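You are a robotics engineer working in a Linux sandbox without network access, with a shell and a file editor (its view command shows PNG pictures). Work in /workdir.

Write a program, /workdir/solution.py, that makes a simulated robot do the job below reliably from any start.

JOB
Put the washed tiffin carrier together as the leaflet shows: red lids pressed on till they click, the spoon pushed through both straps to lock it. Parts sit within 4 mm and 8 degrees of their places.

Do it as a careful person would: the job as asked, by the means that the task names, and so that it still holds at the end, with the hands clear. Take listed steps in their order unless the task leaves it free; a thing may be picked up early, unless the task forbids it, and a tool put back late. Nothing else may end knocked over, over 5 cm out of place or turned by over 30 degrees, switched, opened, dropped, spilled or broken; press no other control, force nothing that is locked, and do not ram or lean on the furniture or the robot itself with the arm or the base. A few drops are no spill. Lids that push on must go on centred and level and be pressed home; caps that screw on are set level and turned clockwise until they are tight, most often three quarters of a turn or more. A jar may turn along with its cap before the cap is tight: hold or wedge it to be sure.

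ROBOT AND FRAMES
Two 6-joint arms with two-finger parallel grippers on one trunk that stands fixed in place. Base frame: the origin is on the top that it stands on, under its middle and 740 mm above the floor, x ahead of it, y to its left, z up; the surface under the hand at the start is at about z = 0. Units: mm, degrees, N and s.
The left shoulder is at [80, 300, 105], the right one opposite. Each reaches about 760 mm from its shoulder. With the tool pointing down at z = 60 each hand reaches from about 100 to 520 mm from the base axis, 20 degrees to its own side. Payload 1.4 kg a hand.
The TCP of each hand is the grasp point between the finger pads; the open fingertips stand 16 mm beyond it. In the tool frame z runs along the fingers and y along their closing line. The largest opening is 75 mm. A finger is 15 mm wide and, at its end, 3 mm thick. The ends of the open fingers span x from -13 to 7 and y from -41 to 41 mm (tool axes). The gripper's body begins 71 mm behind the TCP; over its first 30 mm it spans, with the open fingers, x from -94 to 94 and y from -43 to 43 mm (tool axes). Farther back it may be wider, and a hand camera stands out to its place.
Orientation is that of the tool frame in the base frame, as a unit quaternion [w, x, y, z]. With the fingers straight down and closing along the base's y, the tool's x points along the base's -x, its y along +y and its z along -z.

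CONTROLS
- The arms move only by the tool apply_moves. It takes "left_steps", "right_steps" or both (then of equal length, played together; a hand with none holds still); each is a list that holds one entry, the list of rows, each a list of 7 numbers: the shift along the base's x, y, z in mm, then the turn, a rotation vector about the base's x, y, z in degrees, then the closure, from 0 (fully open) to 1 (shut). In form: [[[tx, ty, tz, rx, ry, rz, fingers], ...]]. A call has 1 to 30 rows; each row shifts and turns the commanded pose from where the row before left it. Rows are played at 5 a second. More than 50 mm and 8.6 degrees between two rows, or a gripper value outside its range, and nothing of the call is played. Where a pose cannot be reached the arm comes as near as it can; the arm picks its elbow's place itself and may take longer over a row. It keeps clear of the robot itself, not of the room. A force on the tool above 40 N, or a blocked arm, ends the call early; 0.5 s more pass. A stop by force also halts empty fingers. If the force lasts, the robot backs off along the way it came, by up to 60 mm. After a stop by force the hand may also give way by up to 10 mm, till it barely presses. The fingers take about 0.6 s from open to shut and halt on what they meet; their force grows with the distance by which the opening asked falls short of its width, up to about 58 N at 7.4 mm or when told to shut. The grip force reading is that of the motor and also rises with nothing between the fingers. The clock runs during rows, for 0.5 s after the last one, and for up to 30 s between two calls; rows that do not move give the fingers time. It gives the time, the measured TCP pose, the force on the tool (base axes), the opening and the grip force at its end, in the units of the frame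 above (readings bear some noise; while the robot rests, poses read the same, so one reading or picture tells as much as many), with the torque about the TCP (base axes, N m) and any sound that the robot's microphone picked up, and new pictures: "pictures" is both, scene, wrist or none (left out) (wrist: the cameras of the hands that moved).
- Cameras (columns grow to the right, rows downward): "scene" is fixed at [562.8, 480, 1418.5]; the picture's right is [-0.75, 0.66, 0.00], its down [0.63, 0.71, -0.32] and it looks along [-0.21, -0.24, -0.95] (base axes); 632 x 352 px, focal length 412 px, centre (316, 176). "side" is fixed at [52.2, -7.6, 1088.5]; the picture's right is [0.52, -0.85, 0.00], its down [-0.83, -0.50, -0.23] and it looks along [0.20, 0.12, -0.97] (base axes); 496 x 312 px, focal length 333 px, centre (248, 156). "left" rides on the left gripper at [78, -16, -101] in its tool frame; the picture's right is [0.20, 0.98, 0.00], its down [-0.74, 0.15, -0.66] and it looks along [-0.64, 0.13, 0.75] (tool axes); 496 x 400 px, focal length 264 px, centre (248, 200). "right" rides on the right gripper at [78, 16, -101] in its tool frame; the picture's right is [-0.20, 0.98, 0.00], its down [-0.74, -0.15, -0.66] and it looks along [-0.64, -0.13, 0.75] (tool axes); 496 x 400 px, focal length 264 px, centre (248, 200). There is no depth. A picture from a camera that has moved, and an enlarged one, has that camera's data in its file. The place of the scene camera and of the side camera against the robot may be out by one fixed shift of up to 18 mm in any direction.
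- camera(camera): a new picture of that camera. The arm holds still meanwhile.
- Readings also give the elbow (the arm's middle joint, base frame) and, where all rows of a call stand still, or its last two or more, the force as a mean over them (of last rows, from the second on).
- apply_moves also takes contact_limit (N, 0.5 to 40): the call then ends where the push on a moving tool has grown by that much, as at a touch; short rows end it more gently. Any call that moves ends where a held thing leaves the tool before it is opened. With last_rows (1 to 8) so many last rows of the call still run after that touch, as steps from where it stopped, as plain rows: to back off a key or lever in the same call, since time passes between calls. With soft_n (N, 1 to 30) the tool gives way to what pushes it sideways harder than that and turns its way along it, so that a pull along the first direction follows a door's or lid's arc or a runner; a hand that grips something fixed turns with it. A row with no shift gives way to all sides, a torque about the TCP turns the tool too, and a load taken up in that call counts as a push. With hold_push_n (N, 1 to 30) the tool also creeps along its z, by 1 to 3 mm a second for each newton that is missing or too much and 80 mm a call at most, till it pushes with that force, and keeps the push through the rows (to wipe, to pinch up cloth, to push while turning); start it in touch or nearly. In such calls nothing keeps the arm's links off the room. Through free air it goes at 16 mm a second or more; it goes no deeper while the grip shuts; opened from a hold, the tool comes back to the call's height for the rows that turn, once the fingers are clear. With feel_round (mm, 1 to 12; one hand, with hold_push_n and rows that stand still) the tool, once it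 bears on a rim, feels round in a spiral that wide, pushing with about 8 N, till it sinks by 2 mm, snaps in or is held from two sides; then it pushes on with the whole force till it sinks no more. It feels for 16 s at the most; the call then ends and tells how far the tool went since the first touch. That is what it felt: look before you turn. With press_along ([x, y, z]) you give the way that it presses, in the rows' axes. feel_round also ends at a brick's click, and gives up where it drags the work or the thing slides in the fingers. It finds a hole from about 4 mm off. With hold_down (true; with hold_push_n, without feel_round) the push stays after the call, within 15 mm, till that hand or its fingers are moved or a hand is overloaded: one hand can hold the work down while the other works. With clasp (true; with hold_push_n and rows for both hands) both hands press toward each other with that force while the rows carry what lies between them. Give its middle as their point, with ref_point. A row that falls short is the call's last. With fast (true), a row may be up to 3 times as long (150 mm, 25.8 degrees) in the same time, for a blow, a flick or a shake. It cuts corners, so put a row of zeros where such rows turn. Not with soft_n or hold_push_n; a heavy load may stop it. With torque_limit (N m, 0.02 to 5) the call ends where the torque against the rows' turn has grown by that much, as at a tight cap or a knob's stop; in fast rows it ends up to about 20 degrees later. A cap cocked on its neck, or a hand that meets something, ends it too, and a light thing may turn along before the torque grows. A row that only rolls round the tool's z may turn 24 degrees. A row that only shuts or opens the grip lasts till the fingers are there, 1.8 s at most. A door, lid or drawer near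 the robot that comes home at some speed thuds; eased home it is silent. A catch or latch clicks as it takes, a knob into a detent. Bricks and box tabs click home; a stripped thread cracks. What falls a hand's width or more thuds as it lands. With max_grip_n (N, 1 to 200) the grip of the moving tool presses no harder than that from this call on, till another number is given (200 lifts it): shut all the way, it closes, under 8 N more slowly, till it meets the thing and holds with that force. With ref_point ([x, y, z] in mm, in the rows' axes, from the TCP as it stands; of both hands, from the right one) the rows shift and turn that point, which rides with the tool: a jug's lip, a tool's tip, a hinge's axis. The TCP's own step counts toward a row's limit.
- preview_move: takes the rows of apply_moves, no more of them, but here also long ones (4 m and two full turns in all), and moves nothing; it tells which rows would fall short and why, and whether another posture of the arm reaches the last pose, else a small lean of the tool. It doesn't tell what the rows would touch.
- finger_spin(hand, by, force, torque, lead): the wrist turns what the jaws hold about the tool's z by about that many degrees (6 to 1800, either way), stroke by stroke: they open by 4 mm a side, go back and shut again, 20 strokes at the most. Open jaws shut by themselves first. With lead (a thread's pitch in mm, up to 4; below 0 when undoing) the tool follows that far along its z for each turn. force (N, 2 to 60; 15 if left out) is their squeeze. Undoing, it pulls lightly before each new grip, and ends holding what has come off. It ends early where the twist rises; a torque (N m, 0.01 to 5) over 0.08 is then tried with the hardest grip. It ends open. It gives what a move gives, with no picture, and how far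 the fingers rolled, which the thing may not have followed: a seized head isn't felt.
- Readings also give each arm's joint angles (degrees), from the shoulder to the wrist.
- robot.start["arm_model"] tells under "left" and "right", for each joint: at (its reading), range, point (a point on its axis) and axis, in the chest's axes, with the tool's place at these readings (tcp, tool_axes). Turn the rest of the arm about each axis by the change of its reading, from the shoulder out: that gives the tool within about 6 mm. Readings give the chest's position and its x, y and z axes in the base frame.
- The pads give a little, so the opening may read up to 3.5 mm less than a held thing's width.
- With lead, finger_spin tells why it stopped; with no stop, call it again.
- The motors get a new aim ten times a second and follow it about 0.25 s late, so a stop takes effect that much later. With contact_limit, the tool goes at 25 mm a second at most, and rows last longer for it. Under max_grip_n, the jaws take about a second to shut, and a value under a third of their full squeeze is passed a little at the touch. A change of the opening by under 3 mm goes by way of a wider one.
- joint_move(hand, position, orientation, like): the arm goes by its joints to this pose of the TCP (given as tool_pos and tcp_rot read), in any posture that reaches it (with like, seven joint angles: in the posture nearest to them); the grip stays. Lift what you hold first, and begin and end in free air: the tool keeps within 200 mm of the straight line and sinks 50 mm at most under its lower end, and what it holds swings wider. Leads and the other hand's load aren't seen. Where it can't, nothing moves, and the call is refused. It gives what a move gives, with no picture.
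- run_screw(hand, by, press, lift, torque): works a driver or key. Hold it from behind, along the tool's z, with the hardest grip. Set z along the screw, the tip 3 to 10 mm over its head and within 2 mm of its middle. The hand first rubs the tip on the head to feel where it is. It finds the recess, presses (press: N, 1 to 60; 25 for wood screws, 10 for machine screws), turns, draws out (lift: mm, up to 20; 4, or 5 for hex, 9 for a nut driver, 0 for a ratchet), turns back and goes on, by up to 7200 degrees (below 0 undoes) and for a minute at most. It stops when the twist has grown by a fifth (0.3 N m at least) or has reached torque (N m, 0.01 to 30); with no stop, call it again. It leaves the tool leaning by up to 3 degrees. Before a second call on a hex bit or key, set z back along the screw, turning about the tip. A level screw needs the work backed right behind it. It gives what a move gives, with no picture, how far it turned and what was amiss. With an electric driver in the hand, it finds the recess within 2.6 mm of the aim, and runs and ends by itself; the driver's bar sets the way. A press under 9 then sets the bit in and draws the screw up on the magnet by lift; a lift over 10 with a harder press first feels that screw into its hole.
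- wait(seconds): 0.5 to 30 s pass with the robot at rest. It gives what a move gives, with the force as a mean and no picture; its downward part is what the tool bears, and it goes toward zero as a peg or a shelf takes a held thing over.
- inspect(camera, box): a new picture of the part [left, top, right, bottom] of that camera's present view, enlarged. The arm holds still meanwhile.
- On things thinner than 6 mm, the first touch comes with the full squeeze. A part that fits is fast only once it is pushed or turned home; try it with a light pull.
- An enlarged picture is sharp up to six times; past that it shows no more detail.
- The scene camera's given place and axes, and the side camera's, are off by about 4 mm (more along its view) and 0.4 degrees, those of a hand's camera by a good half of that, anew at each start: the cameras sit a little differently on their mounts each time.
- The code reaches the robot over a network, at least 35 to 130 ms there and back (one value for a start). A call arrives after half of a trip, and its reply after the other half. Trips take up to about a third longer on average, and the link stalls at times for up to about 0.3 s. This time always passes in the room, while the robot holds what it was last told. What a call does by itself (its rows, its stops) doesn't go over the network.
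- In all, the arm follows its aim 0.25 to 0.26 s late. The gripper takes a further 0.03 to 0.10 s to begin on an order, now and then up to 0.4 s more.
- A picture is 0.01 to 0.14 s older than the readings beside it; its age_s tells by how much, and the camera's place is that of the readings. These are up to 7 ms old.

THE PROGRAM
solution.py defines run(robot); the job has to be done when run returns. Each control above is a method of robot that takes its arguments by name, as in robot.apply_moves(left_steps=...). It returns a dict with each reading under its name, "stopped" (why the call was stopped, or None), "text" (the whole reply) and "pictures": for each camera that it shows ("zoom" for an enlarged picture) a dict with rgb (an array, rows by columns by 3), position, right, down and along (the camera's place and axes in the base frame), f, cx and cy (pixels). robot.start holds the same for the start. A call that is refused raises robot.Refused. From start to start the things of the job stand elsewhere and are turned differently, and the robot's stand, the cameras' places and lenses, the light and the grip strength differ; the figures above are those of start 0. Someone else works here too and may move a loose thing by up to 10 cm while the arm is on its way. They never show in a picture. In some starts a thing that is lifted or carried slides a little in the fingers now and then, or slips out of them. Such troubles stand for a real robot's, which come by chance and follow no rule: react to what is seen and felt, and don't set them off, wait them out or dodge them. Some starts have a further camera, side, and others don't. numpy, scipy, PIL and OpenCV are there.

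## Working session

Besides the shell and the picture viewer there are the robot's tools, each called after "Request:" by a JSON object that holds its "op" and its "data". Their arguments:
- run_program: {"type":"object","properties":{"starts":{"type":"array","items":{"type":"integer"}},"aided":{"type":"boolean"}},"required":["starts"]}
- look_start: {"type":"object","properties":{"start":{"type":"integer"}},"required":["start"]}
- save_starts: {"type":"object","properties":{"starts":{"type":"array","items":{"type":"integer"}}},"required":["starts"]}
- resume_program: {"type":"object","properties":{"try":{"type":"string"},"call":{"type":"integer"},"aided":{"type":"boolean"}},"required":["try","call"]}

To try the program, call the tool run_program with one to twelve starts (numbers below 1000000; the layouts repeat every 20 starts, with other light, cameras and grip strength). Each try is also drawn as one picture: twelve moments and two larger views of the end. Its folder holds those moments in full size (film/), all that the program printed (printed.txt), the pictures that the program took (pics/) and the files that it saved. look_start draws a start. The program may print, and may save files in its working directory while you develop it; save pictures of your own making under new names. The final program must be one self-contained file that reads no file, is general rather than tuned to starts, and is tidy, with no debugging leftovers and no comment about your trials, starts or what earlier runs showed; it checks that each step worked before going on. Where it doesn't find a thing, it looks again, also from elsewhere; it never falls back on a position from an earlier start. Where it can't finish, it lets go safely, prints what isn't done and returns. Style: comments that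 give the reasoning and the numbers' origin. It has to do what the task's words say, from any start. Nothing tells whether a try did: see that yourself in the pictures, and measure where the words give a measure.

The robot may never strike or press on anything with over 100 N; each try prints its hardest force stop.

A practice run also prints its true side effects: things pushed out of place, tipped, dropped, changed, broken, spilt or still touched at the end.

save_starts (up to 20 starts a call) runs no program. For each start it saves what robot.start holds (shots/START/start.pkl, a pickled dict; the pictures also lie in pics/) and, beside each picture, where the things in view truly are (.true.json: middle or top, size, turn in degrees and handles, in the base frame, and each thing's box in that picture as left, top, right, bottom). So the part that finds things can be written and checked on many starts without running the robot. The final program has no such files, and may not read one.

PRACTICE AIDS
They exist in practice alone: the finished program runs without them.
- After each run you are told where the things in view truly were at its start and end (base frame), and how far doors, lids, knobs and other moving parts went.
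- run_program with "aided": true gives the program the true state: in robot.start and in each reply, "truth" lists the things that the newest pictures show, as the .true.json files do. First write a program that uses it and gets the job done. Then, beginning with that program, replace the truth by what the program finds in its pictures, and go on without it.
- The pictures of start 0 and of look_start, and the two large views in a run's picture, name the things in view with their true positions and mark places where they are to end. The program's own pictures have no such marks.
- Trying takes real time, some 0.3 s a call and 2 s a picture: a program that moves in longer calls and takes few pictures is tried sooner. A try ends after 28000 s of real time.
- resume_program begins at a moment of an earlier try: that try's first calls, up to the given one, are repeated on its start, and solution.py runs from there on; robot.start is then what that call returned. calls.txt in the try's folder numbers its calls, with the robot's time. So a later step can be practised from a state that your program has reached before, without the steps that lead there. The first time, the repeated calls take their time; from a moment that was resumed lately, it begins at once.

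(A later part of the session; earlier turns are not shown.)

```bash
cd /workdir && cat src/a_geometry.py src/b_shapes0.py src/b_shapes1.py
```

```text
import functools
import itertools

import cv2
import numpy as np
from scipy.spatial import ConvexHull
from scipy.spatial.transform import Rotation

# ======================================================================================
# Poses (4 x 4 matrices) and the arms' kinematics
# ======================================================================================


def rotation(vector):
    return Rotation.from_rotvec(np.radians(vector)).as_matrix()


def rotation_vector(matrix):
    return np.degrees(Rotation.from_matrix(matrix[..., :3, :3]).as_rotvec())


def pose(place=(0, 0, 0), turn=(0, 0, 0)):
    """A pose from a place and a rotation vector (or a rotation matrix)."""
    result = np.eye(4)
    result[:3, :3] = turn if np.ndim(turn) == 2 else rotation(turn)
    result[:3, 3] = place
    return result


def upright(x, y, z, yaw=0.0):
    return pose((x, y, z), (0, 0, yaw))


def shifted(frame, shift):
    """The pose moved along the axes of the frame that it is given in."""
    result = frame.copy()
    result[..., :3, 3] += shift
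    return result


def nudged(frame, step):
    """The pose after a small step (shift, rotation vector) in its own axes."""
    return frame @ pose(step[:3], step[3:])


def step_between(a, b):
    """The step that nudges pose a into pose b."""
    relative = inverse(a) @ b
    return np.concatenate([relative[:3, 3], rotation_vector(relative)])


def inverse(frame):
    return np.linalg.inv(frame)


def carry(frame, points):
    """Points given in the axes of a pose (or of a stack of poses), in the outer axes."""
    points = np.asarray(points, float)
    if frame.ndim == 2:
        return points @ frame[:3, :3].T + frame[:3, 3]
    return points @ np.swapaxes(frame[..., :3, :3], -1, -2) + frame[..., None, :3, 3]


def yaw_of(frame):
    return np.degrees(np.arctan2(frame[1, 0], frame[0, 0]))


def lean_of(frame):
    return np.degrees(np.arccos(np.clip(frame[2, 2], -1, 1)))


def wrapped(angle, period=360.0):
    return (angle + period / 2) % period - period / 2


def unit(vectors):
    vectors = np.asarray(vectors, float)
    return vectors / (np.linalg.norm(vectors, axis=-1, keepdims=True) + 1e-12)


def norm(vectors):
    return np.sqrt(np.einsum("...i,...i", vectors, vectors))


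SIDE = {"left": 1, "right": -1}
# The arm's measures, read off robot.start["arm_model"] (mm and degrees).
SHOULDER_OFFSET, UPPER_ARM, FOREARM, WRIST_LINK = 20.0, 264.0, 252.2, 74.0
ELBOW_STRAIGHT = 13.76  # the elbow's reading when upper arm and forearm are in line
TCP_FROM_WRIST = np.array([44.1, 0.0, 166.3])  # in the tool's axes, from where joints 5 and 6 cross
JOINT_LOW = np.array([-148, -88, ELBOW_STRAIGHT + 8, -88, 2, -118.0])
JOINT_HIGH = np.array([173, 118, 175, 88, 178, 118.0])
UP = np.array([0.0, 0.0, 1.0])


def arm_foot(side):
    """The point of joint 1's axis at the shoulder's height."""
    return np.array([60.0, 300.0 * side, 105.0])


def arm_points(side, joints):
    """Shoulder, elbow, joint 4, wrist centre and the tool's pose for joint angles (or a stack)."""
    q = np.radians(np.moveaxis(np.asarray(joints, float), -1, 0))[..., None]
    out = np.cos(q[0]) * [1, 0, 0] + np.sin(-side * q[0]) * [0, 1, 0]
    across = np.cross(UP, out)

    def pitched(angle):
        return np.sin(angle) * out + np.cos(angle) * UP

    link, swing, roll = pitched(q[1] + q[2] + q[3]), side * (q[4] - np.pi / 2), -side * q[5]
    shoulder = arm_foot(side) + SHOULDER_OFFSET * out
    elbow = shoulder + UPPER_ARM * pitched(q[1])
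    knuckle = elbow + FOREARM * pitched(q[1] + q[2] - np.radians(ELBOW_STRAIGHT))
    wrist = knuckle + WRIST_LINK * link
    z = np.cos(swing) * link + np.sin(swing) * across
    unrolled = np.cross(across, link)
    x = np.cos(roll) * unrolled + np.sin(roll) * np.cross(z, unrolled)
    tool = np.zeros(z.shape[:-1] + (4, 4))
    tool[..., :3, :3] = np.stack([x, np.cross(z, x), z], axis=-1)
    tool[..., :3, 3] = wrist + tool[..., :3, :3] @ TCP_FROM_WRIST
    tool[..., 3, 3] = 1
    return shoulder, elbow, knuckle, wrist, tool


def tool_pose(side, joints):
    return arm_points(side, joints)[4]


def joints_for(side, tool):
    """The elbow-up joint angles for a tool pose (or a stack); NaN where it is too far."""
    wrist = tool[..., :3, 3] - tool[..., :3, :3] @ TCP_FROM_WRIST - arm_foot(side)
    out = unit(wrist * [1, 1, 0])
    across = np.cross(UP, out)
    x, z = tool[..., :3, 0], tool[..., :3, 2]
    swing = np.arcsin(np.clip((z * across).sum(-1), -1, 1))
    pitch = np.arctan2((z * out).sum(-1), z[..., 2]) % (2 * np.pi)
    reach = (wrist * out).sum(-1) - SHOULDER_OFFSET - WRIST_LINK * np.sin(pitch)
    rise = wrist[..., 2] - WRIST_LINK * np.cos(pitch)
    cosine = (reach ** 2 + rise ** 2 - UPPER_ARM ** 2 - FOREARM ** 2) / (2 * UPPER_ARM * FOREARM)
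    bend = np.where(np.abs(cosine) <= 1, np.arccos(np.clip(cosine, -1, 1)), np.nan)
    q2 = np.arctan2(reach, rise) - np.arctan2(FOREARM * np.sin(bend), UPPER_ARM + FOREARM * np.cos(bend))
    q3 = bend + np.radians(ELBOW_STRAIGHT)
    unrolled = np.cross(across, np.sin(pitch)[..., None] * out + np.cos(pitch)[..., None] * UP)
    roll = np.arctan2((x * np.cross(z, unrolled)).sum(-1), (x * unrolled).sum(-1))
    heading = np.arctan2(out[..., 1], out[..., 0])
    return np.degrees(np.stack([-side * heading, q2, q3, pitch - q2 - q3, np.pi / 2 + side * swing, -side * roll], -1))


def joint_room(joints):
    """Degrees left to the nearest joint limit; below zero where a pose is out of reach."""
    return np.nan_to_num(np.minimum(joints - JOINT_LOW, JOINT_HIGH - joints).min(axis=-1), nan=-99)


def hand_turn(heading, tilt):
    """The tool's pose at the origin with a level closing line.

    `heading` is the compass direction from the camera to the fingers; a positive `tilt` points the
    fingers that way, which lowers the camera.
    """
    return pose(turn=rotation((0, 0, heading)) @ rotation((0, 180 - tilt, 0)))

# ======================================================================================
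# Solids and shapes: what hides things, what a hand may bump into, which edges a part shows
# ======================================================================================


def corners(xs, ys, zs):
    return np.array(list(itertools.product(xs, ys, zs)), float)


def bounds_of(points, margin=0.0):
    return np.array([points.min(axis=0) - margin, points.max(axis=0) + margin])


def segment_gap(points, a, b):
    """Distance from points to the line from a to b."""
    share = ((points - a) * (b - a)).sum(-1) / (((b - a) ** 2).sum(-1) + 1e-9)
    return norm(points - a - np.clip(share, 0, 1)[..., None] * (b - a))


class Tube:
    """A thin upright wall, closed below if it has a floor and above if it has a roof."""

    def __init__(self, radius, low, high, floor=False, roof=False, at=(0, 0)):
        self.radius, self.low, self.high, self.at = radius, low, high, np.array([*at, 0.0])
        self.levels = [level for level, closed in ((low, floor), (high, roof)) if closed]
        self.bounds = np.array([[-radius, -radius, low], [radius, radius, high]]) + self.at

    def distance(self, points):
        out, z = np.hypot(points[:, 0] - self.at[0], points[:, 1] - self.at[1]) - self.radius, points[:, 2]
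        gap = np.hypot(out, z - np.clip(z, self.low, self.high))
        for level in self.levels:
            gap = np.minimum(gap, np.hypot(np.maximum(out, 0), z - level))
        return gap

    def hides(self, points, eye):
        start = points - self.at
        ray = unit(eye - points)
        a = (ray[:, :2] ** 2).sum(1) + 1e-9
        b = (start[:, :2] * ray[:, :2]).sum(1)
        square = b * b - a * ((start[:, :2] ** 2).sum(1) - self.radius ** 2)
        hidden = np.zeros(len(points), bool)
        length = norm(eye - points)
        for sign in (-1, 1):
            reach = (-b + sign * np.sqrt(np.maximum(square, 0))) / a
            level = start[:, 2] + reach * ray[:, 2]
            hidden |= (square > 0) & (reach > 0.3) & (reach < length) & (level > self.low) & (level < self.high)
        for level in self.levels:
            reach = (level - start[:, 2]) / np.where(np.abs(ray[:, 2]) < 1e-6, 1e-6, ray[:, 2])
            spot = start[:, :2] + reach[:, None] * ray[:, :2]
            hidden |= (reach > 0.3) & (reach < length) & (norm(spot) < self.radius)
        return hidden


class Hull:
    """The convex solid round some corner points, grown by a margin."""

    def __init__(self, points, margin=0.0):
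        planes = np.unique(ConvexHull(points).equations.round(6), axis=0)
        self.normals, self.offsets = planes[:, :3], planes[:, 3] - margin
        self.bounds = bounds_of(np.asarray(points, float), margin)

    def distance(self, points):
        """Below zero inside. Outside, the farthest face and the bounds each give a safe estimate."""
        faces = (self.normals @ points.T + self.offsets[:, None]).max(axis=0)
        return np.where(faces > 0, np.maximum(faces, norm(points - np.clip(points, *self.bounds))), faces)

    def hides(self, points, eye):
        near = points @ self.normals.T + self.offsets
        far = eye @ self.normals.T + self.offsets
        share = near / np.where(np.abs(near - far) < 1e-9, 1e-9, near - far)
        enter = np.where(near > far, share, -np.inf).max(axis=1)
        leave = np.where(near <= far, share, np.inf).min(axis=1)
        return np.maximum(enter, 0) < np.minimum(leave, 1)


class Rod:
    """A round bar with rounded ends."""

    def __init__(self, a, b, radius):
        self.a, self.b, self.radius = np.array(a, float), np.array(b, float), radius
        self.bounds = bounds_of(np.array([self.a, self.b]), radius)

    def distance(self, points):
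        return segment_gap(points, self.a, self.b) - self.radius

    def hides(self, points, eye):
        ray, axis, start = unit(eye - points), self.b - self.a, points - self.a
        square = axis - ray * (ray @ axis)[:, None]  # the part of the axis that lies across the ray
        share = np.clip((start * square).sum(1) / ((square ** 2).sum(1) + 1e-9), 0, 1)
        return segment_gap(self.a + share[:, None] * axis, points + 0.1 * self.radius * ray, eye) < self.radius


class Placed:
    """A solid that stands at a pose."""

    def __init__(self, solid, frame):
        self.inner, self.frame, self.back = solid, frame, inverse(frame)
        self.bounds = bounds_of(carry(frame, corners(*solid.bounds.T)))

    def distance(self, points):
        return self.inner.distance(carry(self.back, points))

    def hides(self, points, eye):
        return self.inner.hides(carry(self.back, points), carry(self.back, eye))


class Shape:
    """Edge points with their tangents and labels, and the solids of a part, in its own axes."""

    def __init__(self, *solids):
        self.points, self.tangents = np.zeros((0, 3)), np.zeros((0, 3))
        self.labels = np.zeros(0, "U8")
        self.solids, self.flanks = list(solids), []

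    def _add(self, points, tangents, label):
        self.points = np.vstack([self.points, points])
        self.tangents = np.vstack([self.tangents, tangents])
        self.labels = np.append(self.labels, [label] * len(points))
        return self

    def circle(self, radius, z, label, at=(0, 0), spacing=3.0):
        angle = np.linspace(0, 2 * np.pi, int(2 * np.pi * radius / spacing), endpoint=False)
        ring = np.stack([np.cos(angle), np.sin(angle), 0 * angle], axis=1)
        return self._add(ring * radius + [*at, z], np.cross(UP, ring), label)

    def line(self, *ends, label, spacing=3.0):
        for a, b in zip(np.array(ends, float), np.array(ends[1:], float)):
            count = max(1, round(norm(b - a) / spacing))
            share = (np.arange(count)[:, None] + 0.5) / count
            self._add(a + share * (b - a), np.tile(unit(b - a), (count, 1)), label)
        return self

    def block(self, xs, ys, zs, label, spacing=3.0, shortest=4.0):
        """A box with those of its edges that are long enough to be seen as lines."""
        for a, b in itertools.combinations(corners(xs, ys, zs), 2):
            if (a != b).sum() == 1 and norm(b - a) >= shortest:
                self.line(a, b, label=label, spacing=spacing)
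        return self.box(xs, ys, zs)

    def box(self, xs, ys, zs):
        """A solid box, a trifle small so that it doesn't hide the edges that lie on it."""
        return self.solid(Hull(corners(xs, ys, zs), -0.15))

    def flank(self, a, b, radius, label, spacing=3.0):
        """The two outlines of a round bar from a to b; where they lie depends on the eye."""
        self.flanks.append((np.array(a, float), np.array(b, float), radius, label, spacing))
        return self

    def solid(self, *solids):
        self.solids += solids
        return self

    def include(self, other, frame=np.eye(4)):
        """Take in the edges and solids of another shape that stands at this pose."""
        self.points = np.vstack([self.points, carry(frame, other.points)])
        self.tangents = np.vstack([self.tangents, other.tangents @ frame[:3, :3].T])
        self.labels = np.append(self.labels, other.labels)
        self.flanks += [(carry(frame, a), carry(frame, b), *rest) for a, b, *rest in other.flanks]
        return self.solid(Placed(other, frame)) if other.solids else self

    def bounds(self):
        return bounds_of(np.vstack([solid.bounds for solid in self.solids]))

    def distance(self, points):
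        return functools.reduce(np.minimum, (solid.distance(points) for solid in self.solids))

    def hides(self, points, eye):
        hidden = np.zeros(len(points), bool)
        for solid in self.solids:
            hidden[~hidden] = solid.hides(points[~hidden], eye)
        return hidden

    def edges_seen_from(self, eye):
        seen = Shape()._add(self.points, self.tangents, "")
        seen.labels = self.labels
        for a, b, radius, label, spacing in self.flanks:
            axis = unit(b - a)
            toward = (eye - a) - axis * ((eye - a) @ axis)
            share = radius / max(norm(toward), 1.01 * radius)
            for side in (-1, 1):
                out = radius * (share * unit(toward) + side * np.sqrt(1 - share ** 2) * np.cross(axis, unit(toward)))
                seen.line(a + out, b + out, label=label, spacing=spacing)
        keep = ~self.hides(seen.points, eye)
        return seen.points[keep], seen.tangents[keep], seen.labels[keep]


def balls_round(solid, slack):
    """Balls (x, y, z, radius) that cover a solid and stand out of it by about `slack`."""
    axes = [np.linspace(low, high, int((high - low) / slack * 1.5) + 2) for low, high in solid.bounds.T]
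    grid = np.stack(np.meshgrid(*axes), axis=-1).reshape(-1, 3)
    depth = -solid.distance(grid)
    order = np.argsort(-depth)[:(depth > -slack / 3).sum()]
    grid, depth, balls = grid[order], depth[order], []
    while len(grid):
        balls.append([*grid[0], depth[0] + slack])
        left = norm(grid - grid[0]) > depth[0] + 1.4 * slack
        grid, depth = grid[left], depth[left]
    return np.array(balls)

# ======================================================================================
# The parts, the room and the hand. All measures are in mm and were taken from close-up
# pictures. A part's origin is the middle of its foot, and its x runs along the strap line.
# ======================================================================================

BOTH = (-1, 1)
STRAP_IN, STRAP_OUT, STRAP_TOP = 65.3, 68.0, 184.0
WINDOW_LOW, WINDOW_HIGH = 167.0, 173.0
TIN_RADIUS, TIN_INSIDE = 60.0, 57.4
TIN_FOOT, TIN_FLOOR = 5.0, 4.0  # the narrow foot that nests in the tier below; the floor's level
WELL_TIN, DEEP_TIN = 48.0, 57.0  # heights
WELL = 29.5  # the two wells lie this far to either side of the strap line
POT_HEIGHT, POT_LID_HEIGHT, POT_LID_SKIRT = 30.0, 10.5, 7.0
DIVIDER_HEIGHT = 28.0
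TRAY_FLOOR, TRAY_RIM, SPOON_REST = 4.0, 10.0, 10.0


def frame_shape():
    shape = Shape(Tube(59.9, 0, 7.5), Tube(58.6, 3.8, 7.5, floor=True))
    shape.circle(60.3, 7.7, "ring").circle(58.3, 7.7, "ring").circle(60.3, 0, "ring")
    for end in BOTH:
        xs = (end * STRAP_IN, end * STRAP_OUT)
        for x in xs:
            shape.line((x, -10, 4), (x, -10, 176), (x, -5, STRAP_TOP), (x, 5, STRAP_TOP), (x, 10, 176), (x, 10, 4),
                       label="strap")
            shape.line(*[(x, y, z) for y, z in ((-6, WINDOW_LOW), (6, WINDOW_LOW), (6, WINDOW_HIGH),
                                                (-6, WINDOW_HIGH), (-6, WINDOW_LOW))], label="window", spacing=1.5)
        shape.box(xs, (-10, 10), (0, WINDOW_LOW)).box(xs, (-10, -6), (166, 174)).box(xs, (6, 10), (166, 174))
        tip = np.vstack([corners(xs, (-10, 10), (WINDOW_HIGH, 176)), corners(xs, (-5, 5), [STRAP_TOP])])
        shape.solid(Hull(tip, -0.15))
    return shape


def tin_shape(height):
    """A tin with a pair of prongs on either side, which ride down the straps."""
    shape = Shape(Tube(TIN_RADIUS - 0.4, TIN_FOOT + 0.2, height - 0.15, floor=False),
                  Tube(TIN_INSIDE + 0.3, TIN_FLOOR - 0.5, height - 0.15, floor=True))
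    shape.circle(TIN_RADIUS, height, "rim").circle(TIN_INSIDE, height, "rim")
    shape.circle(55.2, 2.5, "floor", spacing=6).circle(TIN_RADIUS, TIN_FOOT, "wall", spacing=6)
    shape.flank((0, 0, TIN_FOOT + 1), (0, 0, height - 1), TIN_RADIUS, "wall")
    for end, side in itertools.product(BOTH, BOTH):
        shape.block((end * 58.7, end * 73), (side * 12.3, side * 14.7), (height - 14, height - 6), "prong", 2)
    return shape


def well_tin_shape():
    shape = tin_shape(WELL_TIN)
    for side in BOTH:
        shape.circle(24.7, 5.5, "inner", (0, side * WELL), 4).circle(26.5, 5.5, "inner", (0, side * WELL), 4)
    return shape


def deep_tin_shape():
    shape = tin_shape(DEEP_TIN)
    for yaw, mouth in ((0, 45), (90, 39.5), (180, 45), (270, 39.5)):
        groove = Shape()
        for side in BOTH:
            groove.block((mouth, 57), (side * 2.2, side * 4.2), (TIN_FLOOR, 30), "inner")
        shape.include(groove, upright(0, 0, 0, yaw))
    return shape


def pot_shape():
    shape = Shape(Tube(22.1, 1.7, POT_HEIGHT - 0.2, floor=True))
    shape.circle(22.5, POT_HEIGHT, "rim", spacing=2).circle(21.3, POT_HEIGHT, "rim", spacing=2)
    return shape.circle(22.5, 1.5, "wall").flank((0, 0, 2), (0, 0, POT_HEIGHT - 1), 22.5, "wall", 2)


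def pot_lid_shape():
    shape = Shape(Tube(25.6, 0.1, POT_LID_HEIGHT - 0.2, roof=True))
    shape.circle(26, POT_LID_HEIGHT, "rim", spacing=2).circle(26, 0, "rim", spacing=2)
    return shape.flank((0, 0, 1), (0, 0, POT_LID_HEIGHT - 1), 26, "wall", 2)


def lid_shape(radius, low, high, knob, knob_low, knob_high, top):
    """A disc with a knob, whose upright side runs from knob_low to knob_high."""
    shape = Shape(Tube(radius - 0.3, low + 0.1, high - 0.2, roof=True), Tube(knob - 0.3, high, knob_high - 0.1, roof=True),
                  Tube(knob - 1.6, high, top - 0.1, roof=True))
    shape.circle(radius, high, "rim").circle(radius, low, "rim")
    shape.circle(knob, knob_low, "knob", spacing=1.5).circle(knob, knob_high, "knob", spacing=1.5)
    return shape.flank((0, 0, knob_low), (0, 0, knob_high), knob, "knob", 1.5)


def divider_shape(length, notch_up):
    half, top = length / 2, DIVIDER_HEIGHT
    open_edge, shut_edge = (top, 0) if notch_up else (0, top)
    outline = [(-half, shut_edge), (half, shut_edge), (half, open_edge), (2.1, open_edge), (2.1, top / 2),
               (-2.1, top / 2), (-2.1, open_edge), (-half, open_edge), (-half, shut_edge)]
    shape = Shape().box((-half, half), (-1.5, 1.5), (shut_edge, top / 2))
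    for side in BOTH:
        shape.line(*[(x, side * 1.5, z) for x, z in outline], label="rim", spacing=2)
        shape.box((side * 2.1, side * half), (-1.5, 1.5), (0, top))
    return shape


def handle_shape():
    shape = Shape(Placed(Tube(7.7, -49, 49, floor=True, roof=True), pose((0, 0, 48), (0, 90, 0))))
    shape.flank((-49, 0, 48), (49, 0, 48), 8, "bar").block((-75.5, 75.5), (-16, 16), (0, 4), "plate", shortest=5)
    for end in BOTH:
        slot = [(63.7, -11.3), (70, -11.3), (70, 11.3), (63.7, 11.3), (63.7, -11.3)]
        shape.line(*[(end * x, y, 4) for x, y in slot], label="slot", spacing=2)
        shape.include(Shape().circle(8, 0, "bar", spacing=2), pose((end * 49, 0, 48), (0, 90, 0)))
        for side in BOTH:
            leg = [(end * 50, side * 13, 4), (end * 50, side * 13, 19), (end * 44, side * 2, 44)]
            for a, b in zip(leg, leg[1:]):
                shape.flank(a, b, 2, "leg", 5).solid(Rod(a, b, 1.6))
    return shape


SPOON_TIP, SPOON_BOWL = -100.5, 80.5


def spoon_shape():
    """The spoon's x runs from its tip to its bowl, and z = 0 is the underside of its shaft."""
    shape, edge = Shape(), [(SPOON_TIP, 0), (SPOON_TIP, 2), (-96.5, 4.5), (15, 4.5), (61, 3)]
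    for side, z in itertools.product(BOTH, (0, 3)):
        shape.line(*[(x, side * y, z) for x, y in edge], label="shaft", spacing=3)
    shape.solid(Hull([(x, side * y, z) for x, y in edge for side in BOTH for z in (0, 3)], -0.15))
    angle = np.linspace(0, 2 * np.pi, 37)
    ring = np.stack([SPOON_BOWL + 20 * np.cos(angle), 13.5 * np.sin(angle), 0 * angle], axis=1)
    return shape.line(*ring, label="bowl").solid(Hull(np.vstack([ring[::3], ring[::3] * (1, 0.5, 1) + 3 * UP,
                                                                 ring[::3] * (1, 0.5, 1) - 3 * UP]), -0.5))


def finger_shape(side):
    """One finger, with y = 0 at its pad: a flat fin that is straight on the camera's side."""
    sections = [(16, -5, 3), (-14, -34, 8), (-37, -62, 17.5), (-44, -94, 20.5), (-56, -94, 25.5), (-72, -94, 25.5)]
    rings = [corners((7, far), (0, side * thickness), [z]) for z, far, thickness in sections]
    return Shape(*[Hull(np.vstack(rings[a:b])) for a, b in ((0, 2), (1, 3), (2, 6))])


def finger_edges(opening, side):
    """What a hand's own camera sees of its fingers; the two differ a little at their roots."""
    shape = Shape()
    outer = {-1: [(6, 25.3, -55.9), (6.1, 25.2, -64)], 1: [(5.6, 23.6, -50.8), (4.6, 24.6, -71)]}
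    inner = [(5, 0, 12.9), (-5.1, 0, 12.8), (-20, 0.2, -4), (-36.7, 1.4, -22), (-49.4, 2.3, -36)]
    for finger in BOTH:
        for edge in ([(6, 0, 12.9), (6, 2.7, 12.9), (6.2, 7.5, -14.1)] + outer[finger], inner):
            shape.line(*[(x, side * finger * (opening / 2 + y), z) for x, y, z in edge], label="finger")
    return shape


def camera_mount(side):
    """The hand camera's pose in the tool's axes, as the robot's description gives it."""
    axes = [[0.2031 * side, -0.7384, -0.6431], [0.9792, 0.1534 * side, 0.133 * side], [0, -0.6567, 0.7542]]
    return pose((78, -16.3 * side, -101), Rotation.from_matrix(axes).as_matrix())


RAIL = Hull(corners((-94, 12), (-43, 43), (-86, -66)))


def palm_shape(side):
    """The rail, the motors and the camera on its stalk."""
    camera = (84, -16 * side, -110)
    shape = Shape(RAIL).box((-94, -73), (-30, 30), (-100, -82))
    return shape.solid(Rod((-44, 0, -110), (-44, 0, -166), 35), Rod((-20, 0, -114), camera, 6), Rod(camera, camera, 17))


# The work corner, from the middle of the leaflet's foot: the trays' outer edges (x and y), the
# leaflet (A3, leaning back by 25 degrees) and the three walls.
TRAYS = (((-345, -15), (-480, -90)), ((-350, -10), (90, 430)))
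LEAFLET = np.array([(0, -210, 0), (0, 210, 0), (125, 210, 268), (125, -210, 268)], float)
WALL_AHEAD, WALL_ASIDE = 200.0, 600.0


def room_shape():
    far = 2000
    shape = Shape(Hull(np.vstack([LEAFLET, LEAFLET * (1, 1, 0) + (10, 0, 0)])))
    shape.line(*LEAFLET, LEAFLET[0], label="leaflet", spacing=12)
    shape.box((-far, far), (-far, far), (-100, 0)).box((WALL_AHEAD, far), (-far, far), (0, far))
    for side in BOTH:
        shape.box((-far, far), (side * WALL_ASIDE, side * far), (0, far))
    for (x0, x1), (y0, y1) in TRAYS:
        shape.box((x0, x1), (y0, y1), (0, TRAY_FLOOR))
        for x, y in ((x0, y0), (x1, y1)):
            shape.line((x, y0 + 20, TRAY_RIM), (x, y1 - 20, TRAY_RIM), label="tray", spacing=12)
            shape.line((x0 + 20, y, TRAY_RIM), (x1 - 20, y, TRAY_RIM), label="tray", spacing=12)
        for xs, ys in (((x0, x0 + 4), (y0, y1)), ((x1 - 4, x1), (y0, y1)), ((x0, x1), (y0, y0 + 4)),
                       ((x0, x1), (y1 - 4, y1))):
            shape.box(xs, ys, (0, TRAY_RIM))
    return shape


def stand_solids():
    """The robot's camera pole and the arms' feet, in the base frame."""
    solids = [Tube(52, 0, 40, roof=True), Rod((0, 0, 0), (0, 0, 1100), 30)]
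    for side in BOTH:
        solids += [Hull(corners((24, 96), (side * 200, side * 400), (0, 20))),
                   Tube(45, 0, 60, roof=True, at=(60, side * 300))]
    return solids
```

```bash
cd /workdir && cat src/c_vision.py src/d_kinds.py src/d_planning0.py
```

```text
# ======================================================================================
# Pictures, and fitting a part's edges to them
# ======================================================================================


class Picture:
    """One picture with its lens data; `frame` is the camera's pose as the robot reads it."""

    BINS = 12  # edge directions told apart in the coarse search

    def __init__(self, data):
        self.rgb = np.ascontiguousarray(data["rgb"])
        self.height, self.width = self.rgb.shape[:2]
        self.f = float(data["f"])
        self.centre = np.array([data["cx"], data["cy"]]) - 0.5  # pixel middles are at n + 0.5
        axes = np.stack([data["right"], data["down"], data["along"]], axis=1)
        self.frame = pose(data["position"], Rotation.from_matrix(axes).as_matrix())
        self._slopes = None
        self._nearness = {}

    def pixels(self, points):
        """Where points, given in the camera's axes, show."""
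        return self.centre + self.f * points[..., :2] / np.maximum(points[..., 2:], 1.0)

    def inside(self, pixels, border=3):
        return ((pixels >= border) & (pixels < np.array([self.width, self.height]) - border)).all(-1)

    @staticmethod
    def sample(image, pixels):
        flat = pixels.reshape(-1, pixels.shape[-2], 2).astype(np.float32)
        values = cv2.remap(image, flat, None, cv2.INTER_LINEAR, borderMode=cv2.BORDER_REPLICATE)
        return values.reshape(pixels.shape[:-1] + image.shape[2:])

    @property
    def slopes(self):
        """Colour slopes along columns and rows, in units of the picture's own grain."""
        if self._slopes is None:
            # The root evens out the contrast of edges in dark and in bright places.
            smooth = cv2.GaussianBlur(np.sqrt(self.rgb.astype(np.float32) + 8), (0, 0), 0.8)
            dx = cv2.Scharr(smooth, -1, 1, 0) / 32
            dy = cv2.Scharr(smooth, -1, 0, 1) / 32
            grain = np.percentile(norm(dx[::3, ::3]) + norm(dy[::3, ::3]), 35) / 2
            scale = 1 / np.clip(grain, 0.035, 0.08)
            self._slopes = dx * scale, dy * scale
        return self._slopes

    def nearness(self, reach):
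        """For each edge direction, a map that is 1 on such edges and fades over `reach` pixels."""
        if "distance" not in self._nearness:
            dx, dy = self.slopes
            xx, yy, xy = (dx * dx).sum(2), (dy * dy).sum(2), (dx * dy).sum(2)
            angle = 0.5 * np.arctan2(2 * xy, xx - yy)
            strength = np.sqrt(np.hypot(xx - yy, 2 * xy))
            edges = cv2.Canny((strength * np.cos(angle) * 20).astype(np.int16),
                              (strength * np.sin(angle) * 20).astype(np.int16), 45, 90, L2gradient=True) > 0
            maps = []
            for k in range(self.BINS):
                alike = np.abs(wrapped(np.degrees(angle) - 180 * k / self.BINS, 180)) < 16
                maps.append(cv2.distanceTransform((~(edges & alike)).astype(np.uint8), cv2.DIST_L2, 3))
            self._nearness["distance"] = np.minimum(np.stack(maps), 1e3)
        if reach not in self._nearness:
            self._nearness[reach] = 1 / (1 + (self._nearness["distance"] / reach) ** 2)
        return self._nearness[reach]


class Outline:
    """The edge points of a shape that a camera can see, as they fall in a picture."""

    def __init__(self, picture, shape, in_camera, blockers=()):
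        eye = inverse(in_camera)[:3, 3]
        points, tangents, labels = shape.edges_seen_from(eye)
        seen = carry(in_camera, points)
        keep = picture.inside(picture.pixels(seen)) & (seen[:, 2] > 20)
        for solid, solid_in_camera in blockers:
            back = inverse(solid_in_camera)
            keep[keep] = ~solid.hides(carry(back, seen[keep]), back[:3, 3])
        points, seen, self.labels = points[keep], seen[keep], labels[keep]
        self.count = len(points)
        self.pixels = picture.pixels(seen)
        # How a point's pixel moves when the point moves along the shape's own axes.
        lens = np.zeros((self.count, 2, 3))
        lens[:, 0, 0] = lens[:, 1, 1] = 1
        lens[:, :, 2] = -seen[:, :2] / seen[:, 2:]
        lens = (lens * (picture.f / seen[:, 2])[:, None, None]) @ in_camera[:3, :3]
        along = unit(np.einsum("nij,nj->ni", lens, tangents[keep]))
        self.normals = np.stack([-along[:, 1], along[:, 0]], axis=1)
        swing = np.radians(np.cross(np.eye(3)[None], points[:, None]))
        self.motion = np.concatenate([lens, lens @ np.swapaxes(swing, 1, 2)], axis=2)
        self.across = np.einsum("ni,nij->nj", self.normals, self.motion)
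        self.points = points

    def bins(self):
        angle = np.degrees(np.arctan2(self.normals[:, 1], self.normals[:, 0]))
        return np.round(angle * Picture.BINS / 180).astype(int) % Picture.BINS

    def edges_nearby(self, picture, reach):
        """Across each point: the offsets (pixels) of the picture's edges and how clear they are."""
        offsets = np.arange(-reach, reach + 0.25, 0.5)
        spots = self.pixels[:, None] + offsets[None, :, None] * self.normals[:, None]
        nx, ny = self.normals[:, None, :1], self.normals[:, None, 1:]
        along = np.stack([-self.normals[:, 1], self.normals[:, 0]], axis=1)[:, None]
        dx, dy = (sum(picture.sample(slope, spots + k * along) for k in (-1.5, 0, 1.5)) / 3
                  for slope in picture.slopes)
        across, sideways = norm(dx * nx + dy * ny), norm(dy * nx - dx * ny)
        before, here, after = across[:, :-2], across[:, 1:-1], across[:, 2:]
        peak = (here > before) & (here >= after) & (here > 2 * sideways[:, 1:-1]) & (here > 1.6)
        vertex = 0.25 * (before - after) / np.minimum(before - 2 * here + after, -1e-6)
        return offsets[1:-1] + np.clip(vertex, -0.5, 0.5), peak * here ** 2 / (here ** 2 + 16)


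class Fit:
    """A shape's pose in a camera's axes, how sure it is, and how much of the outline backs it."""

    def __init__(self, in_camera, information, matched, labels):
        self.in_camera, self.information = in_camera, information
        self.matched, self.labels = matched, labels
        self.count = len(matched)
        self.support = float(matched.mean()) if self.count else 0.0

    def support_of(self, label):
        chosen = self.labels == label
        return float(self.matched[chosen].mean()) if chosen.sum() >= 4 else 0.0


def search_pose(picture, shape, guess, covariance, blockers=(), keep=4):
    """The few poses within the uncertainty of a guess whose outlines lie best on the edges.

    A swarm of poses is drawn from the uncertainty and scored on blurred edge maps; the best
    breed the next, narrower swarm, which is scored on sharper maps.
    """
    outline = Outline(picture, shape, guess, blockers)
    if outline.count < 12:
        return []
    chosen = np.linspace(0, outline.count - 1, min(outline.count, 140)).astype(int)
    points, bins = outline.points[chosen].astype(np.float32), outline.bins()[chosen]
    values, vectors = np.linalg.eigh(covariance)
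    root = vectors * np.sqrt(np.maximum(values, 1e-12))
    effect = outline.across[chosen] @ root  # pixels across the edges for each sigma
    gains, ways = np.linalg.eigh(effect.T @ effect / len(chosen))
    gains = np.sqrt(np.maximum(gains, 1e-9))
    rng = np.random.default_rng(0)

    def scores(swarm, reach):
        steps = swarm @ root.T
        frames = np.zeros((len(swarm), 4, 4), np.float32)
        frames[:, :3, :3], frames[:, :3, 3], frames[:, 3, 3] = rotation(steps[:, 3:]), steps[:, :3], 1
        pixels = np.rint(picture.pixels(carry(guess @ frames, points))).astype(int)
        near = picture.nearness(reach)[bins, np.clip(pixels[..., 1], 0, picture.height - 1),
                                       np.clip(pixels[..., 0], 0, picture.width - 1)]
        return near.mean(axis=1) - 0.004 * (swarm ** 2).sum(axis=1)

    def best_apart(swarm, score, spacing, count):
        spots, picked = swarm @ ways * gains, []
        score = score.copy()
        while len(picked) < count and np.isfinite(score).any():
            picked.append(int(np.argmax(score)))
            score[norm(spots - spots[picked[-1]]) < spacing] = -np.inf
        return swarm[picked]

    reaches = [r for r in (10, 5, 2.5) if r < gains.max() / 1.5] + [1.2]
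    swarm = rng.normal(size=(3000, 6)) * 1.3
    swarm[0] = 0
    for reach in reaches:
        for share in (1.0, 0.5):
            parents = best_apart(swarm, scores(swarm, reach), share * reach, 16)
            spread = np.minimum(0.6 * share * reach / gains, 0.7)
            swarm = np.repeat(parents, 50, axis=0)
            swarm += (rng.normal(size=swarm.shape) * spread) @ ways.T * (np.arange(len(swarm)) % 50 > 0)[:, None]
    return [nudged(guess, root @ best) for best in best_apart(swarm, scores(swarm, 1.2), 1.5, keep)]


def refine_pose(picture, shape, start, guess, covariance, blockers=()):
    """Least squares on the distances between outline and edges; far or faint edges count less.

    Blur makes dark things look smaller and bright ones larger. So a seventh unknown lets the
    outline swell by a fraction of a pixel, lest that be taken for a change of distance.
    """
    prior = np.pad(np.linalg.inv(covariance), (0, 1))
    prior[6, 6] = 1 / 0.35 ** 2
    current, fit = start, None
    for sigma in (2.0, 1.2, 0.8):
        outline = Outline(picture, shape, current, blockers)
        if outline.count < 12:
            return None
        spokes = outline.pixels - outline.pixels.mean(axis=0)
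        across = np.column_stack([outline.across, (outline.normals * spokes).sum(axis=1) / norm(spokes).mean()])
        offsets, clarity = outline.edges_nearby(picture, 3 * sigma + 1)
        away, step = np.append(step_between(guess, current), 0), np.zeros(7)
        for _ in range(4):
            misfit = offsets - (across @ step)[:, None]
            likely = clarity * np.exp(-0.5 * (misfit / sigma) ** 2)
            likely /= likely.sum(axis=1, keepdims=True) + 0.12
            # Neighbouring points share their errors: some 30 of them are independent, each to 0.5 pixel.
            weight = min(1.0, 30 / outline.count) / 0.5 ** 2
            information = weight * (across.T * likely.sum(axis=1)) @ across
            pull = weight * across.T @ (likely * offsets).sum(axis=1)
            step = np.linalg.solve(information + prior, pull - prior @ away)
        current = nudged(current, step[:6])
        misfit = offsets - (across @ step)[:, None]
        matched = np.minimum((clarity * np.exp(-0.5 * (misfit / 1.0) ** 2)).max(axis=1) / 0.6, 1)
        swell = information[:6, 6]
        information = information[:6, :6] - np.outer(swell, swell) / (information[6, 6] + prior[6, 6])
        fit = Fit(current, information, matched, outline.labels)
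    fit.surprise = float(step_between(guess, current) @ prior[:6, :6] @ step_between(guess, current))
    fit.score = fit.support - 0.004 * fit.surprise
    return fit


def fit_pose(picture, shape, guess, covariance, blockers=()):
    """The best fit of a shape near a guess of its pose in the camera's axes, or None."""
    starts = search_pose(picture, shape, guess, covariance, blockers)
    fits = [refine_pose(picture, shape, start, guess, covariance, blockers) for start in starts]
    return max((fit for fit in fits if fit), key=lambda fit: fit.score, default=None)

# ======================================================================================
# The kinds of parts, and the ways to take hold of them
# ======================================================================================

FINGER_END = np.array([(7, 0, 16), (-5, 0, 16)], float)  # the two corners of a fingertip


def pinch(x, y, low, heading, tilt):
    """The tool's pose that has the pads at x, y and the fingers' lowest corner at the level `low`."""
    turn = hand_turn(heading, tilt)
    pad = carry(turn, (0, 0, 9))
    return shifted(turn, (x - pad[0], y - pad[1], low - carry(turn, FINGER_END)[:, 2].min()))


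class Kind:
    """A kind of part. `grips` are tool poses in its axes, each with a cost (mm of clearance worth giving for it)."""

    def __init__(self, name, shape, period, width=0.0, grips=()):
        self.name, self.shape, self.width = name, shape, width
        self.period = period  # it looks the same after this turn; 0 if it is round
        self.turns = np.array([upright(0, 0, 0, yaw) for yaw in range(0, 360, period or 12)])
        self.grips = np.array([grip for grip, _ in grips])
        self.costs = np.array([cost for _, cost in grips])
        self.balls = balls_round(shape, 5.0) if grips else None
        self.height = shape.bounds[1, 2]
        self.radius = norm(shape.points[:, :2]).max()


def round_grips(*lows):
    return [(pinch(0, 0, low, 0, tilt), abs(tilt - 15) / 25 + extra)
            for low, extra in lows for tilt in (-20, -10, 0, 10, 20, 30, 38, 46)]


def rim_grips(height):
    """Across the wall. A tilted fin lies less far along the curved wall than an upright one."""
    middle = (TIN_RADIUS + TIN_INSIDE) / 2
    return [(pinch(middle * np.cos(np.radians(angle)), middle * np.sin(np.radians(angle)), height - 17, angle + way, tilt),
             abs(tilt - 28) / 10)
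            for angle in range(30, 151, 12) for way in (-90, 90) for tilt in (10, 20, 28, 36, 44)]


def divider_grips():
    return [(pinch(x, 0, DIVIDER_HEIGHT - 10, 0, tilt), abs(x) / 20 + abs(tilt - 15) / 25)
            for x in (-38, -32, -26, -20, -14, 14, 24) for tilt in (-10, 0, 5, 10, 15, 20, 26, 34, 42)]


def bar_grips():
    return [(pinch(x, 0, 37, 0, tilt), abs(x) / 10 + abs(tilt - 25) / 25)
            for x in (-24, -12, 0, 12) for tilt in (0, 10, 20, 28, 36, 44, 52)]


def bowl_grips():
    """Across the bowl, which stays outside the straps; from behind it, the camera looks along the shaft."""
    return [(pinch(SPOON_BOWL + 2, 0, -6.5, heading, tilt), abs(tilt - 25) / 25 + extra)
            for heading, extra in ((180, 0), (0, 4)) for tilt in (-10, 0, 10, 18, 26, 34, 42)]


FRAME = Kind("frame", frame_shape(), 180)
TWO_WELL_TIN = Kind("two-well tin", well_tin_shape(), 180, 2.6, rim_grips(WELL_TIN))
GROOVED_TIN = Kind("deep tin", deep_tin_shape(), 180, 2.6, rim_grips(DEEP_TIN))
POT = Kind("pot", pot_shape(), 0, 45, round_grips((POT_HEIGHT - 14, 0), (POT_HEIGHT - 9, 1.5)))
POT_LID = Kind("red lid", pot_lid_shape(), 0, 52, round_grips((2.5, 0)))
LONG_DIVIDER = Kind("long divider", divider_shape(104, True), 180, 3, divider_grips())
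SHORT_DIVIDER = Kind("short divider", divider_shape(92, False), 180, 3, divider_grips())
FLAT_LID = Kind("flat lid", lid_shape(55.5, 0, 2, 7.8, 4.5, 12.8, 14), 0, 15.6, round_grips((4.5, 0)))
KNOB_LID = Kind("knobbed lid", lid_shape(60.5, TIN_FOOT, 8, 15.6, 9.4, 19.6, 21), 0, 31.2, round_grips((10.5, 0)))
HANDLE = Kind("handle", handle_shape(), 180, 16, bar_grips())
SPOON = Kind("spoon", spoon_shape(), 360, 27, bowl_grips())
ROOM = Kind("room", room_shape(), 360)

# ======================================================================================
# Keeping clear: the arm as balls, the room as solids, and ways between them
# ======================================================================================

FINGERS = {side: finger_shape(side) for side in BOTH}
PALMS = {side: palm_shape(side) for side in BOTH}
# The fingertips go into tight places and are covered finely, the rest more loosely.
FINGER_BALLS = np.vstack([balls_round(solid, slack) for solid, slack in zip(FINGERS[1].solids, (1.6, 3.5, 7.0))])
PALM_BALLS = {side: np.vstack([balls_round(solid, 7.0) for solid in PALMS[side].solids]) for side in BOTH}
MM_PER_DEGREE = np.array([8.0, 8.0, 7.0, 4.5, 3.2, 2.5])  # how far each joint swings the far end of the hand
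CLEAR = 30.0  # clearances are worked out up to this
ROOMY = 24.0  # with this much the arm may go at full pace
HOPELESS = -3.0  # the balls stand out of the hand by 2 to 7 mm, so a slight overlap need not be a touch


def link_rods(side, joints):
    """End points and radii of upper arm, elbow, forearm and wrist link; the forearm is set off by 60 mm."""
    shoulder, elbow, knuckle, wrist, _ = arm_points(side, joints)
    axis = unit(np.cross(UP, (wrist - arm_foot(side)) * [1, 1, 0]))
    along, bend = unit(knuckle - elbow), np.radians(ELBOW_STRAIGHT)
    bump = elbow + 60 * (np.sin(bend) * along + np.cos(bend) * np.cross(along, axis))
    return [(shoulder, elbow, 46.0), (elbow, bump, 55.0), (bump, knuckle, 40.0), (knuckle, wrist, 42.0)]


class Obstacles:
    """Solids in the base frame, sorted out by their bounds before any exact distance is taken."""

    def __init__(self, solids):
        self.solids = list(solids)
        self.low, self.high = np.array([solid.bounds for solid in self.solids]).transpose(1, 0, 2)

    def clearance(self, middles, radii):
        """For each of several sets of balls, the least gap to anything."""
        gaps = np.full(middles.shape[:2], CLEAR)
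        reach = radii + CLEAR
        low, high = (middles - reach[:, None]).transpose(2, 0, 1), (middles + reach[:, None]).transpose(2, 0, 1)
        near = ((low.min(axis=2).T[:, None] < self.high) & (high.max(axis=2).T[:, None] > self.low)).all(axis=2)
        for index in np.flatnonzero(near.any(axis=0)):
            sets = np.flatnonzero(near[:, index])
            close = np.ones((len(sets), len(radii)), bool)
            for axis in range(3):
                close &= (low[axis, sets] < self.high[index, axis]) & (high[axis, sets] > self.low[index, axis])
            which, ball = np.nonzero(close)
            if len(ball):
                gap = self.solids[index].distance(middles[sets[which], ball]) - radii[ball]
                gaps[sets[which], ball] = np.minimum(gaps[sets[which], ball], gap)
        return gaps.min(axis=1)


class Reach:
    """What one arm can do among obstacles, with a given opening and load (balls in the tool's axes).

    Joint angles are meant as the arm reads them; `offsets` and `mount` turn them into the true pose.
    """

    def __init__(self, side, offsets, mount, solids, opening, load=None):
        self.side, self.offsets, self.mount = side, offsets, mount
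        self.obstacles = Obstacles(solids)
        fingers = [FINGER_BALLS * (1, s, 1, 1) + (0, s * opening / 2, 0, 0) for s in BOTH]
        self.balls = np.vstack(fingers + [PALM_BALLS[side]] + ([] if load is None else [load]))
        # The wrist motor is always close to the forearm; what sticks out may swing into the own arm.
        self.outer = norm(self.balls[:, :3] - (-44, 0, -166)) > 110

    def joints(self, tools):
        return joints_for(self.side, inverse(self.mount) @ tools) - self.offsets

    def tools(self, joints):
        return self.mount @ tool_pose(self.side, joints + self.offsets)

    def room(self, joints):
        return np.minimum(joint_room(joints), joint_room(joints + self.offsets))

    def clearance(self, joints):
        """The least gap (mm) between arm, hand or load and anything else, for a stack of postures."""
        return np.concatenate([self._clearance(joints[k:k + 100]) for k in range(0, len(joints), 100)] + [[]])

    def _clearance(self, joints):
        hand = carry(self.tools(joints), self.balls[:, :3])
        gap = self.obstacles.clearance(hand, self.balls[:, 3])
        rods = link_rods(self.side, joints + self.offsets)
        shares = [np.linspace(0.45, 1, 5), np.array([1.0]), np.linspace(0.15, 1, 7), np.array([1.0])]
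        links = np.concatenate([a[:, None] + share[:, None] * (b - a)[:, None]
                                for (a, b, _), share in zip(rods, shares)], axis=1)
        radii = np.concatenate([[rod[2]] * len(share) for rod, share in zip(rods, shares)])
        gap = np.minimum(gap, self.obstacles.clearance(carry(self.mount, links), radii))
        outer, sizes = hand[:, self.outer][:, ::3], self.balls[self.outer, 3][::3]
        for (a, b, radius), spare in ((rods[0], 15), (rods[2], -10)):
            own = segment_gap(outer, a[:, None], b[:, None]) - sizes - radius - spare
            gap = np.minimum(gap, own.min(axis=1))
        # Near joint 1's axis a small step of the wrist would swing the whole arm round.
        return np.minimum(gap, norm((rods[3][1] - arm_foot(self.side))[:, :2]) - 70)

    def ease(self, tools):
        """For rows of tool poses: the least clearance along each row, cut down near the joints' limits."""
        joints = self.joints(tools)
        room = self.room(joints).min(axis=1) - 1
        result = np.where(room > 0, np.minimum(3 * room, CLEAR), -np.inf)
        for k in range(tools.shape[1]):
            alive = result > HOPELESS
            result[alive] = np.minimum(result[alive], self.clearance(joints[alive, k]))
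        return np.where(result > HOPELESS, result, -np.inf)

    def lead(self, start):
        """Postures that lead out of a tight place, along the straight line of the tool with most room."""
        if self.clearance(start[None])[0] >= ROOMY:
            return [start]
        ways = unit([way for way in itertools.product((-1, 0, 1), (-1, 0, 1), (0, 1)) if any(way)])
        tool = self.tools(start)
        flat = upright(0, 0, 0, yaw_of(tool))[:3, :3]
        joints = self.joints(np.array([[shifted(tool, flat @ way * far) for far in range(10, 170, 10)] for way in ways]))
        gaps = np.full(joints.shape[:2], -np.inf)
        within = self.room(joints) > 1
        gaps[within] = self.clearance(joints[within])
        least = np.minimum.accumulate(gaps, axis=1)
        worths = np.minimum(least, 12) + np.minimum(gaps, ROOMY + 2) / 2 - np.arange(gaps.shape[1]) / 20
        way, far = np.unravel_index(np.argmax(worths), worths.shape)
        if not np.isfinite(worths[way, far]):
            return [start]
        return [start, *joints[way, far % 7:far + 1:7]]

    def route(self, start, goal):
        """Postures that lead from start to goal in straight joint moves, or None."""
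        ends = self.clearance(np.array([start, goal]))
        if self.clearance(np.linspace(start, goal, int(norm((goal - start) * MM_PER_DEGREE) / 10) + 3)).min() >= min(ends.min(), ROOMY) - 1 > 8:
            return [start, goal]
        first, last = self.lead(start), self.lead(goal)
        middle = self.way(first[-1], last[-1], ROOMY) or self.way(first[-1], last[-1], 10.0)
        return middle and first[:-1] + middle + last[-2::-1]

    def way(self, start, goal, margin):
        """Postures that lead from start to goal with a margin, or None.

        Two trees of free moves grow toward each other. Next to its ends, which may lie in tight
        places, the way needs only as much room as these have.
        """
        ends = np.array([start, goal])
        tight = self.clearance(ends)
        tight = np.minimum(0.8 * tight, tight - 1)

        def free_part(a, b):
            """How much of the move from a to b is free (0 to 1)."""
            shares = np.linspace(0, 1, int(norm((b - a) * MM_PER_DEGREE) / 14) + 2)[1:]
            for first in range(0, len(shares), 24):
                joints = a + shares[first:first + 24, None] * (b - a)
                needed = (tight + 0.1 * norm((joints[:, None] - ends) * MM_PER_DEGREE)).min(axis=1)
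                blocked = np.flatnonzero(self.clearance(joints) < np.minimum(needed, margin))
                if len(blocked):
                    return shares[first + blocked[0] - 1] if first + blocked[0] else 0.0
            return 1.0

        def grow(tree, aim):
            branch = min(tree, key=lambda chain: norm((chain[-1] - aim) * MM_PER_DEGREE))
            share = free_part(branch[-1], aim)
            if share > 0:
                tree.append(branch + [branch[-1] + (share if share == 1 else 0.8 * share) * (aim - branch[-1])])
            return share

        rng = np.random.default_rng(0)
        trees, aim = ([[start]], [[goal]]), goal
        for attempt in range(600):
            first, second = trees[attempt % 2], trees[1 - attempt % 2]
            if grow(first, aim) > 0 and grow(second, first[-1][-1]) == 1:
                chain = trees[0][-1] + trees[1][-1][-2::-1]
                break
            spread = rng.choice([60, 150, 300]) / MM_PER_DEGREE
            aim = second[rng.integers(len(second))][-1] + rng.normal(size=6) * spread
            aim = np.clip(aim, JOINT_LOW + 2 + np.abs(self.offsets), JOINT_HIGH - 2 - np.abs(self.offsets))
        else:
            return None
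        for _ in range(12 if len(chain) > 2 else 0):  # cut corners
            (i, j), (u, v) = np.sort(rng.choice(len(chain) - 1, 2, replace=False)), rng.random(2)
            a, b = chain[i] + u * (chain[i + 1] - chain[i]), chain[j] + v * (chain[j + 1] - chain[j])
            if free_part(a, b) == 1:
                chain = chain[:i + 1] + [a, b] + chain[j + 1:]
        short, at = [chain[0]], 0
        while at < len(chain) - 1:
            at = next(k for k in range(len(chain) - 1, at, -1) if k == at + 1 or free_part(chain[at], chain[k]) == 1)
            short.append(chain[at])
        return short
```

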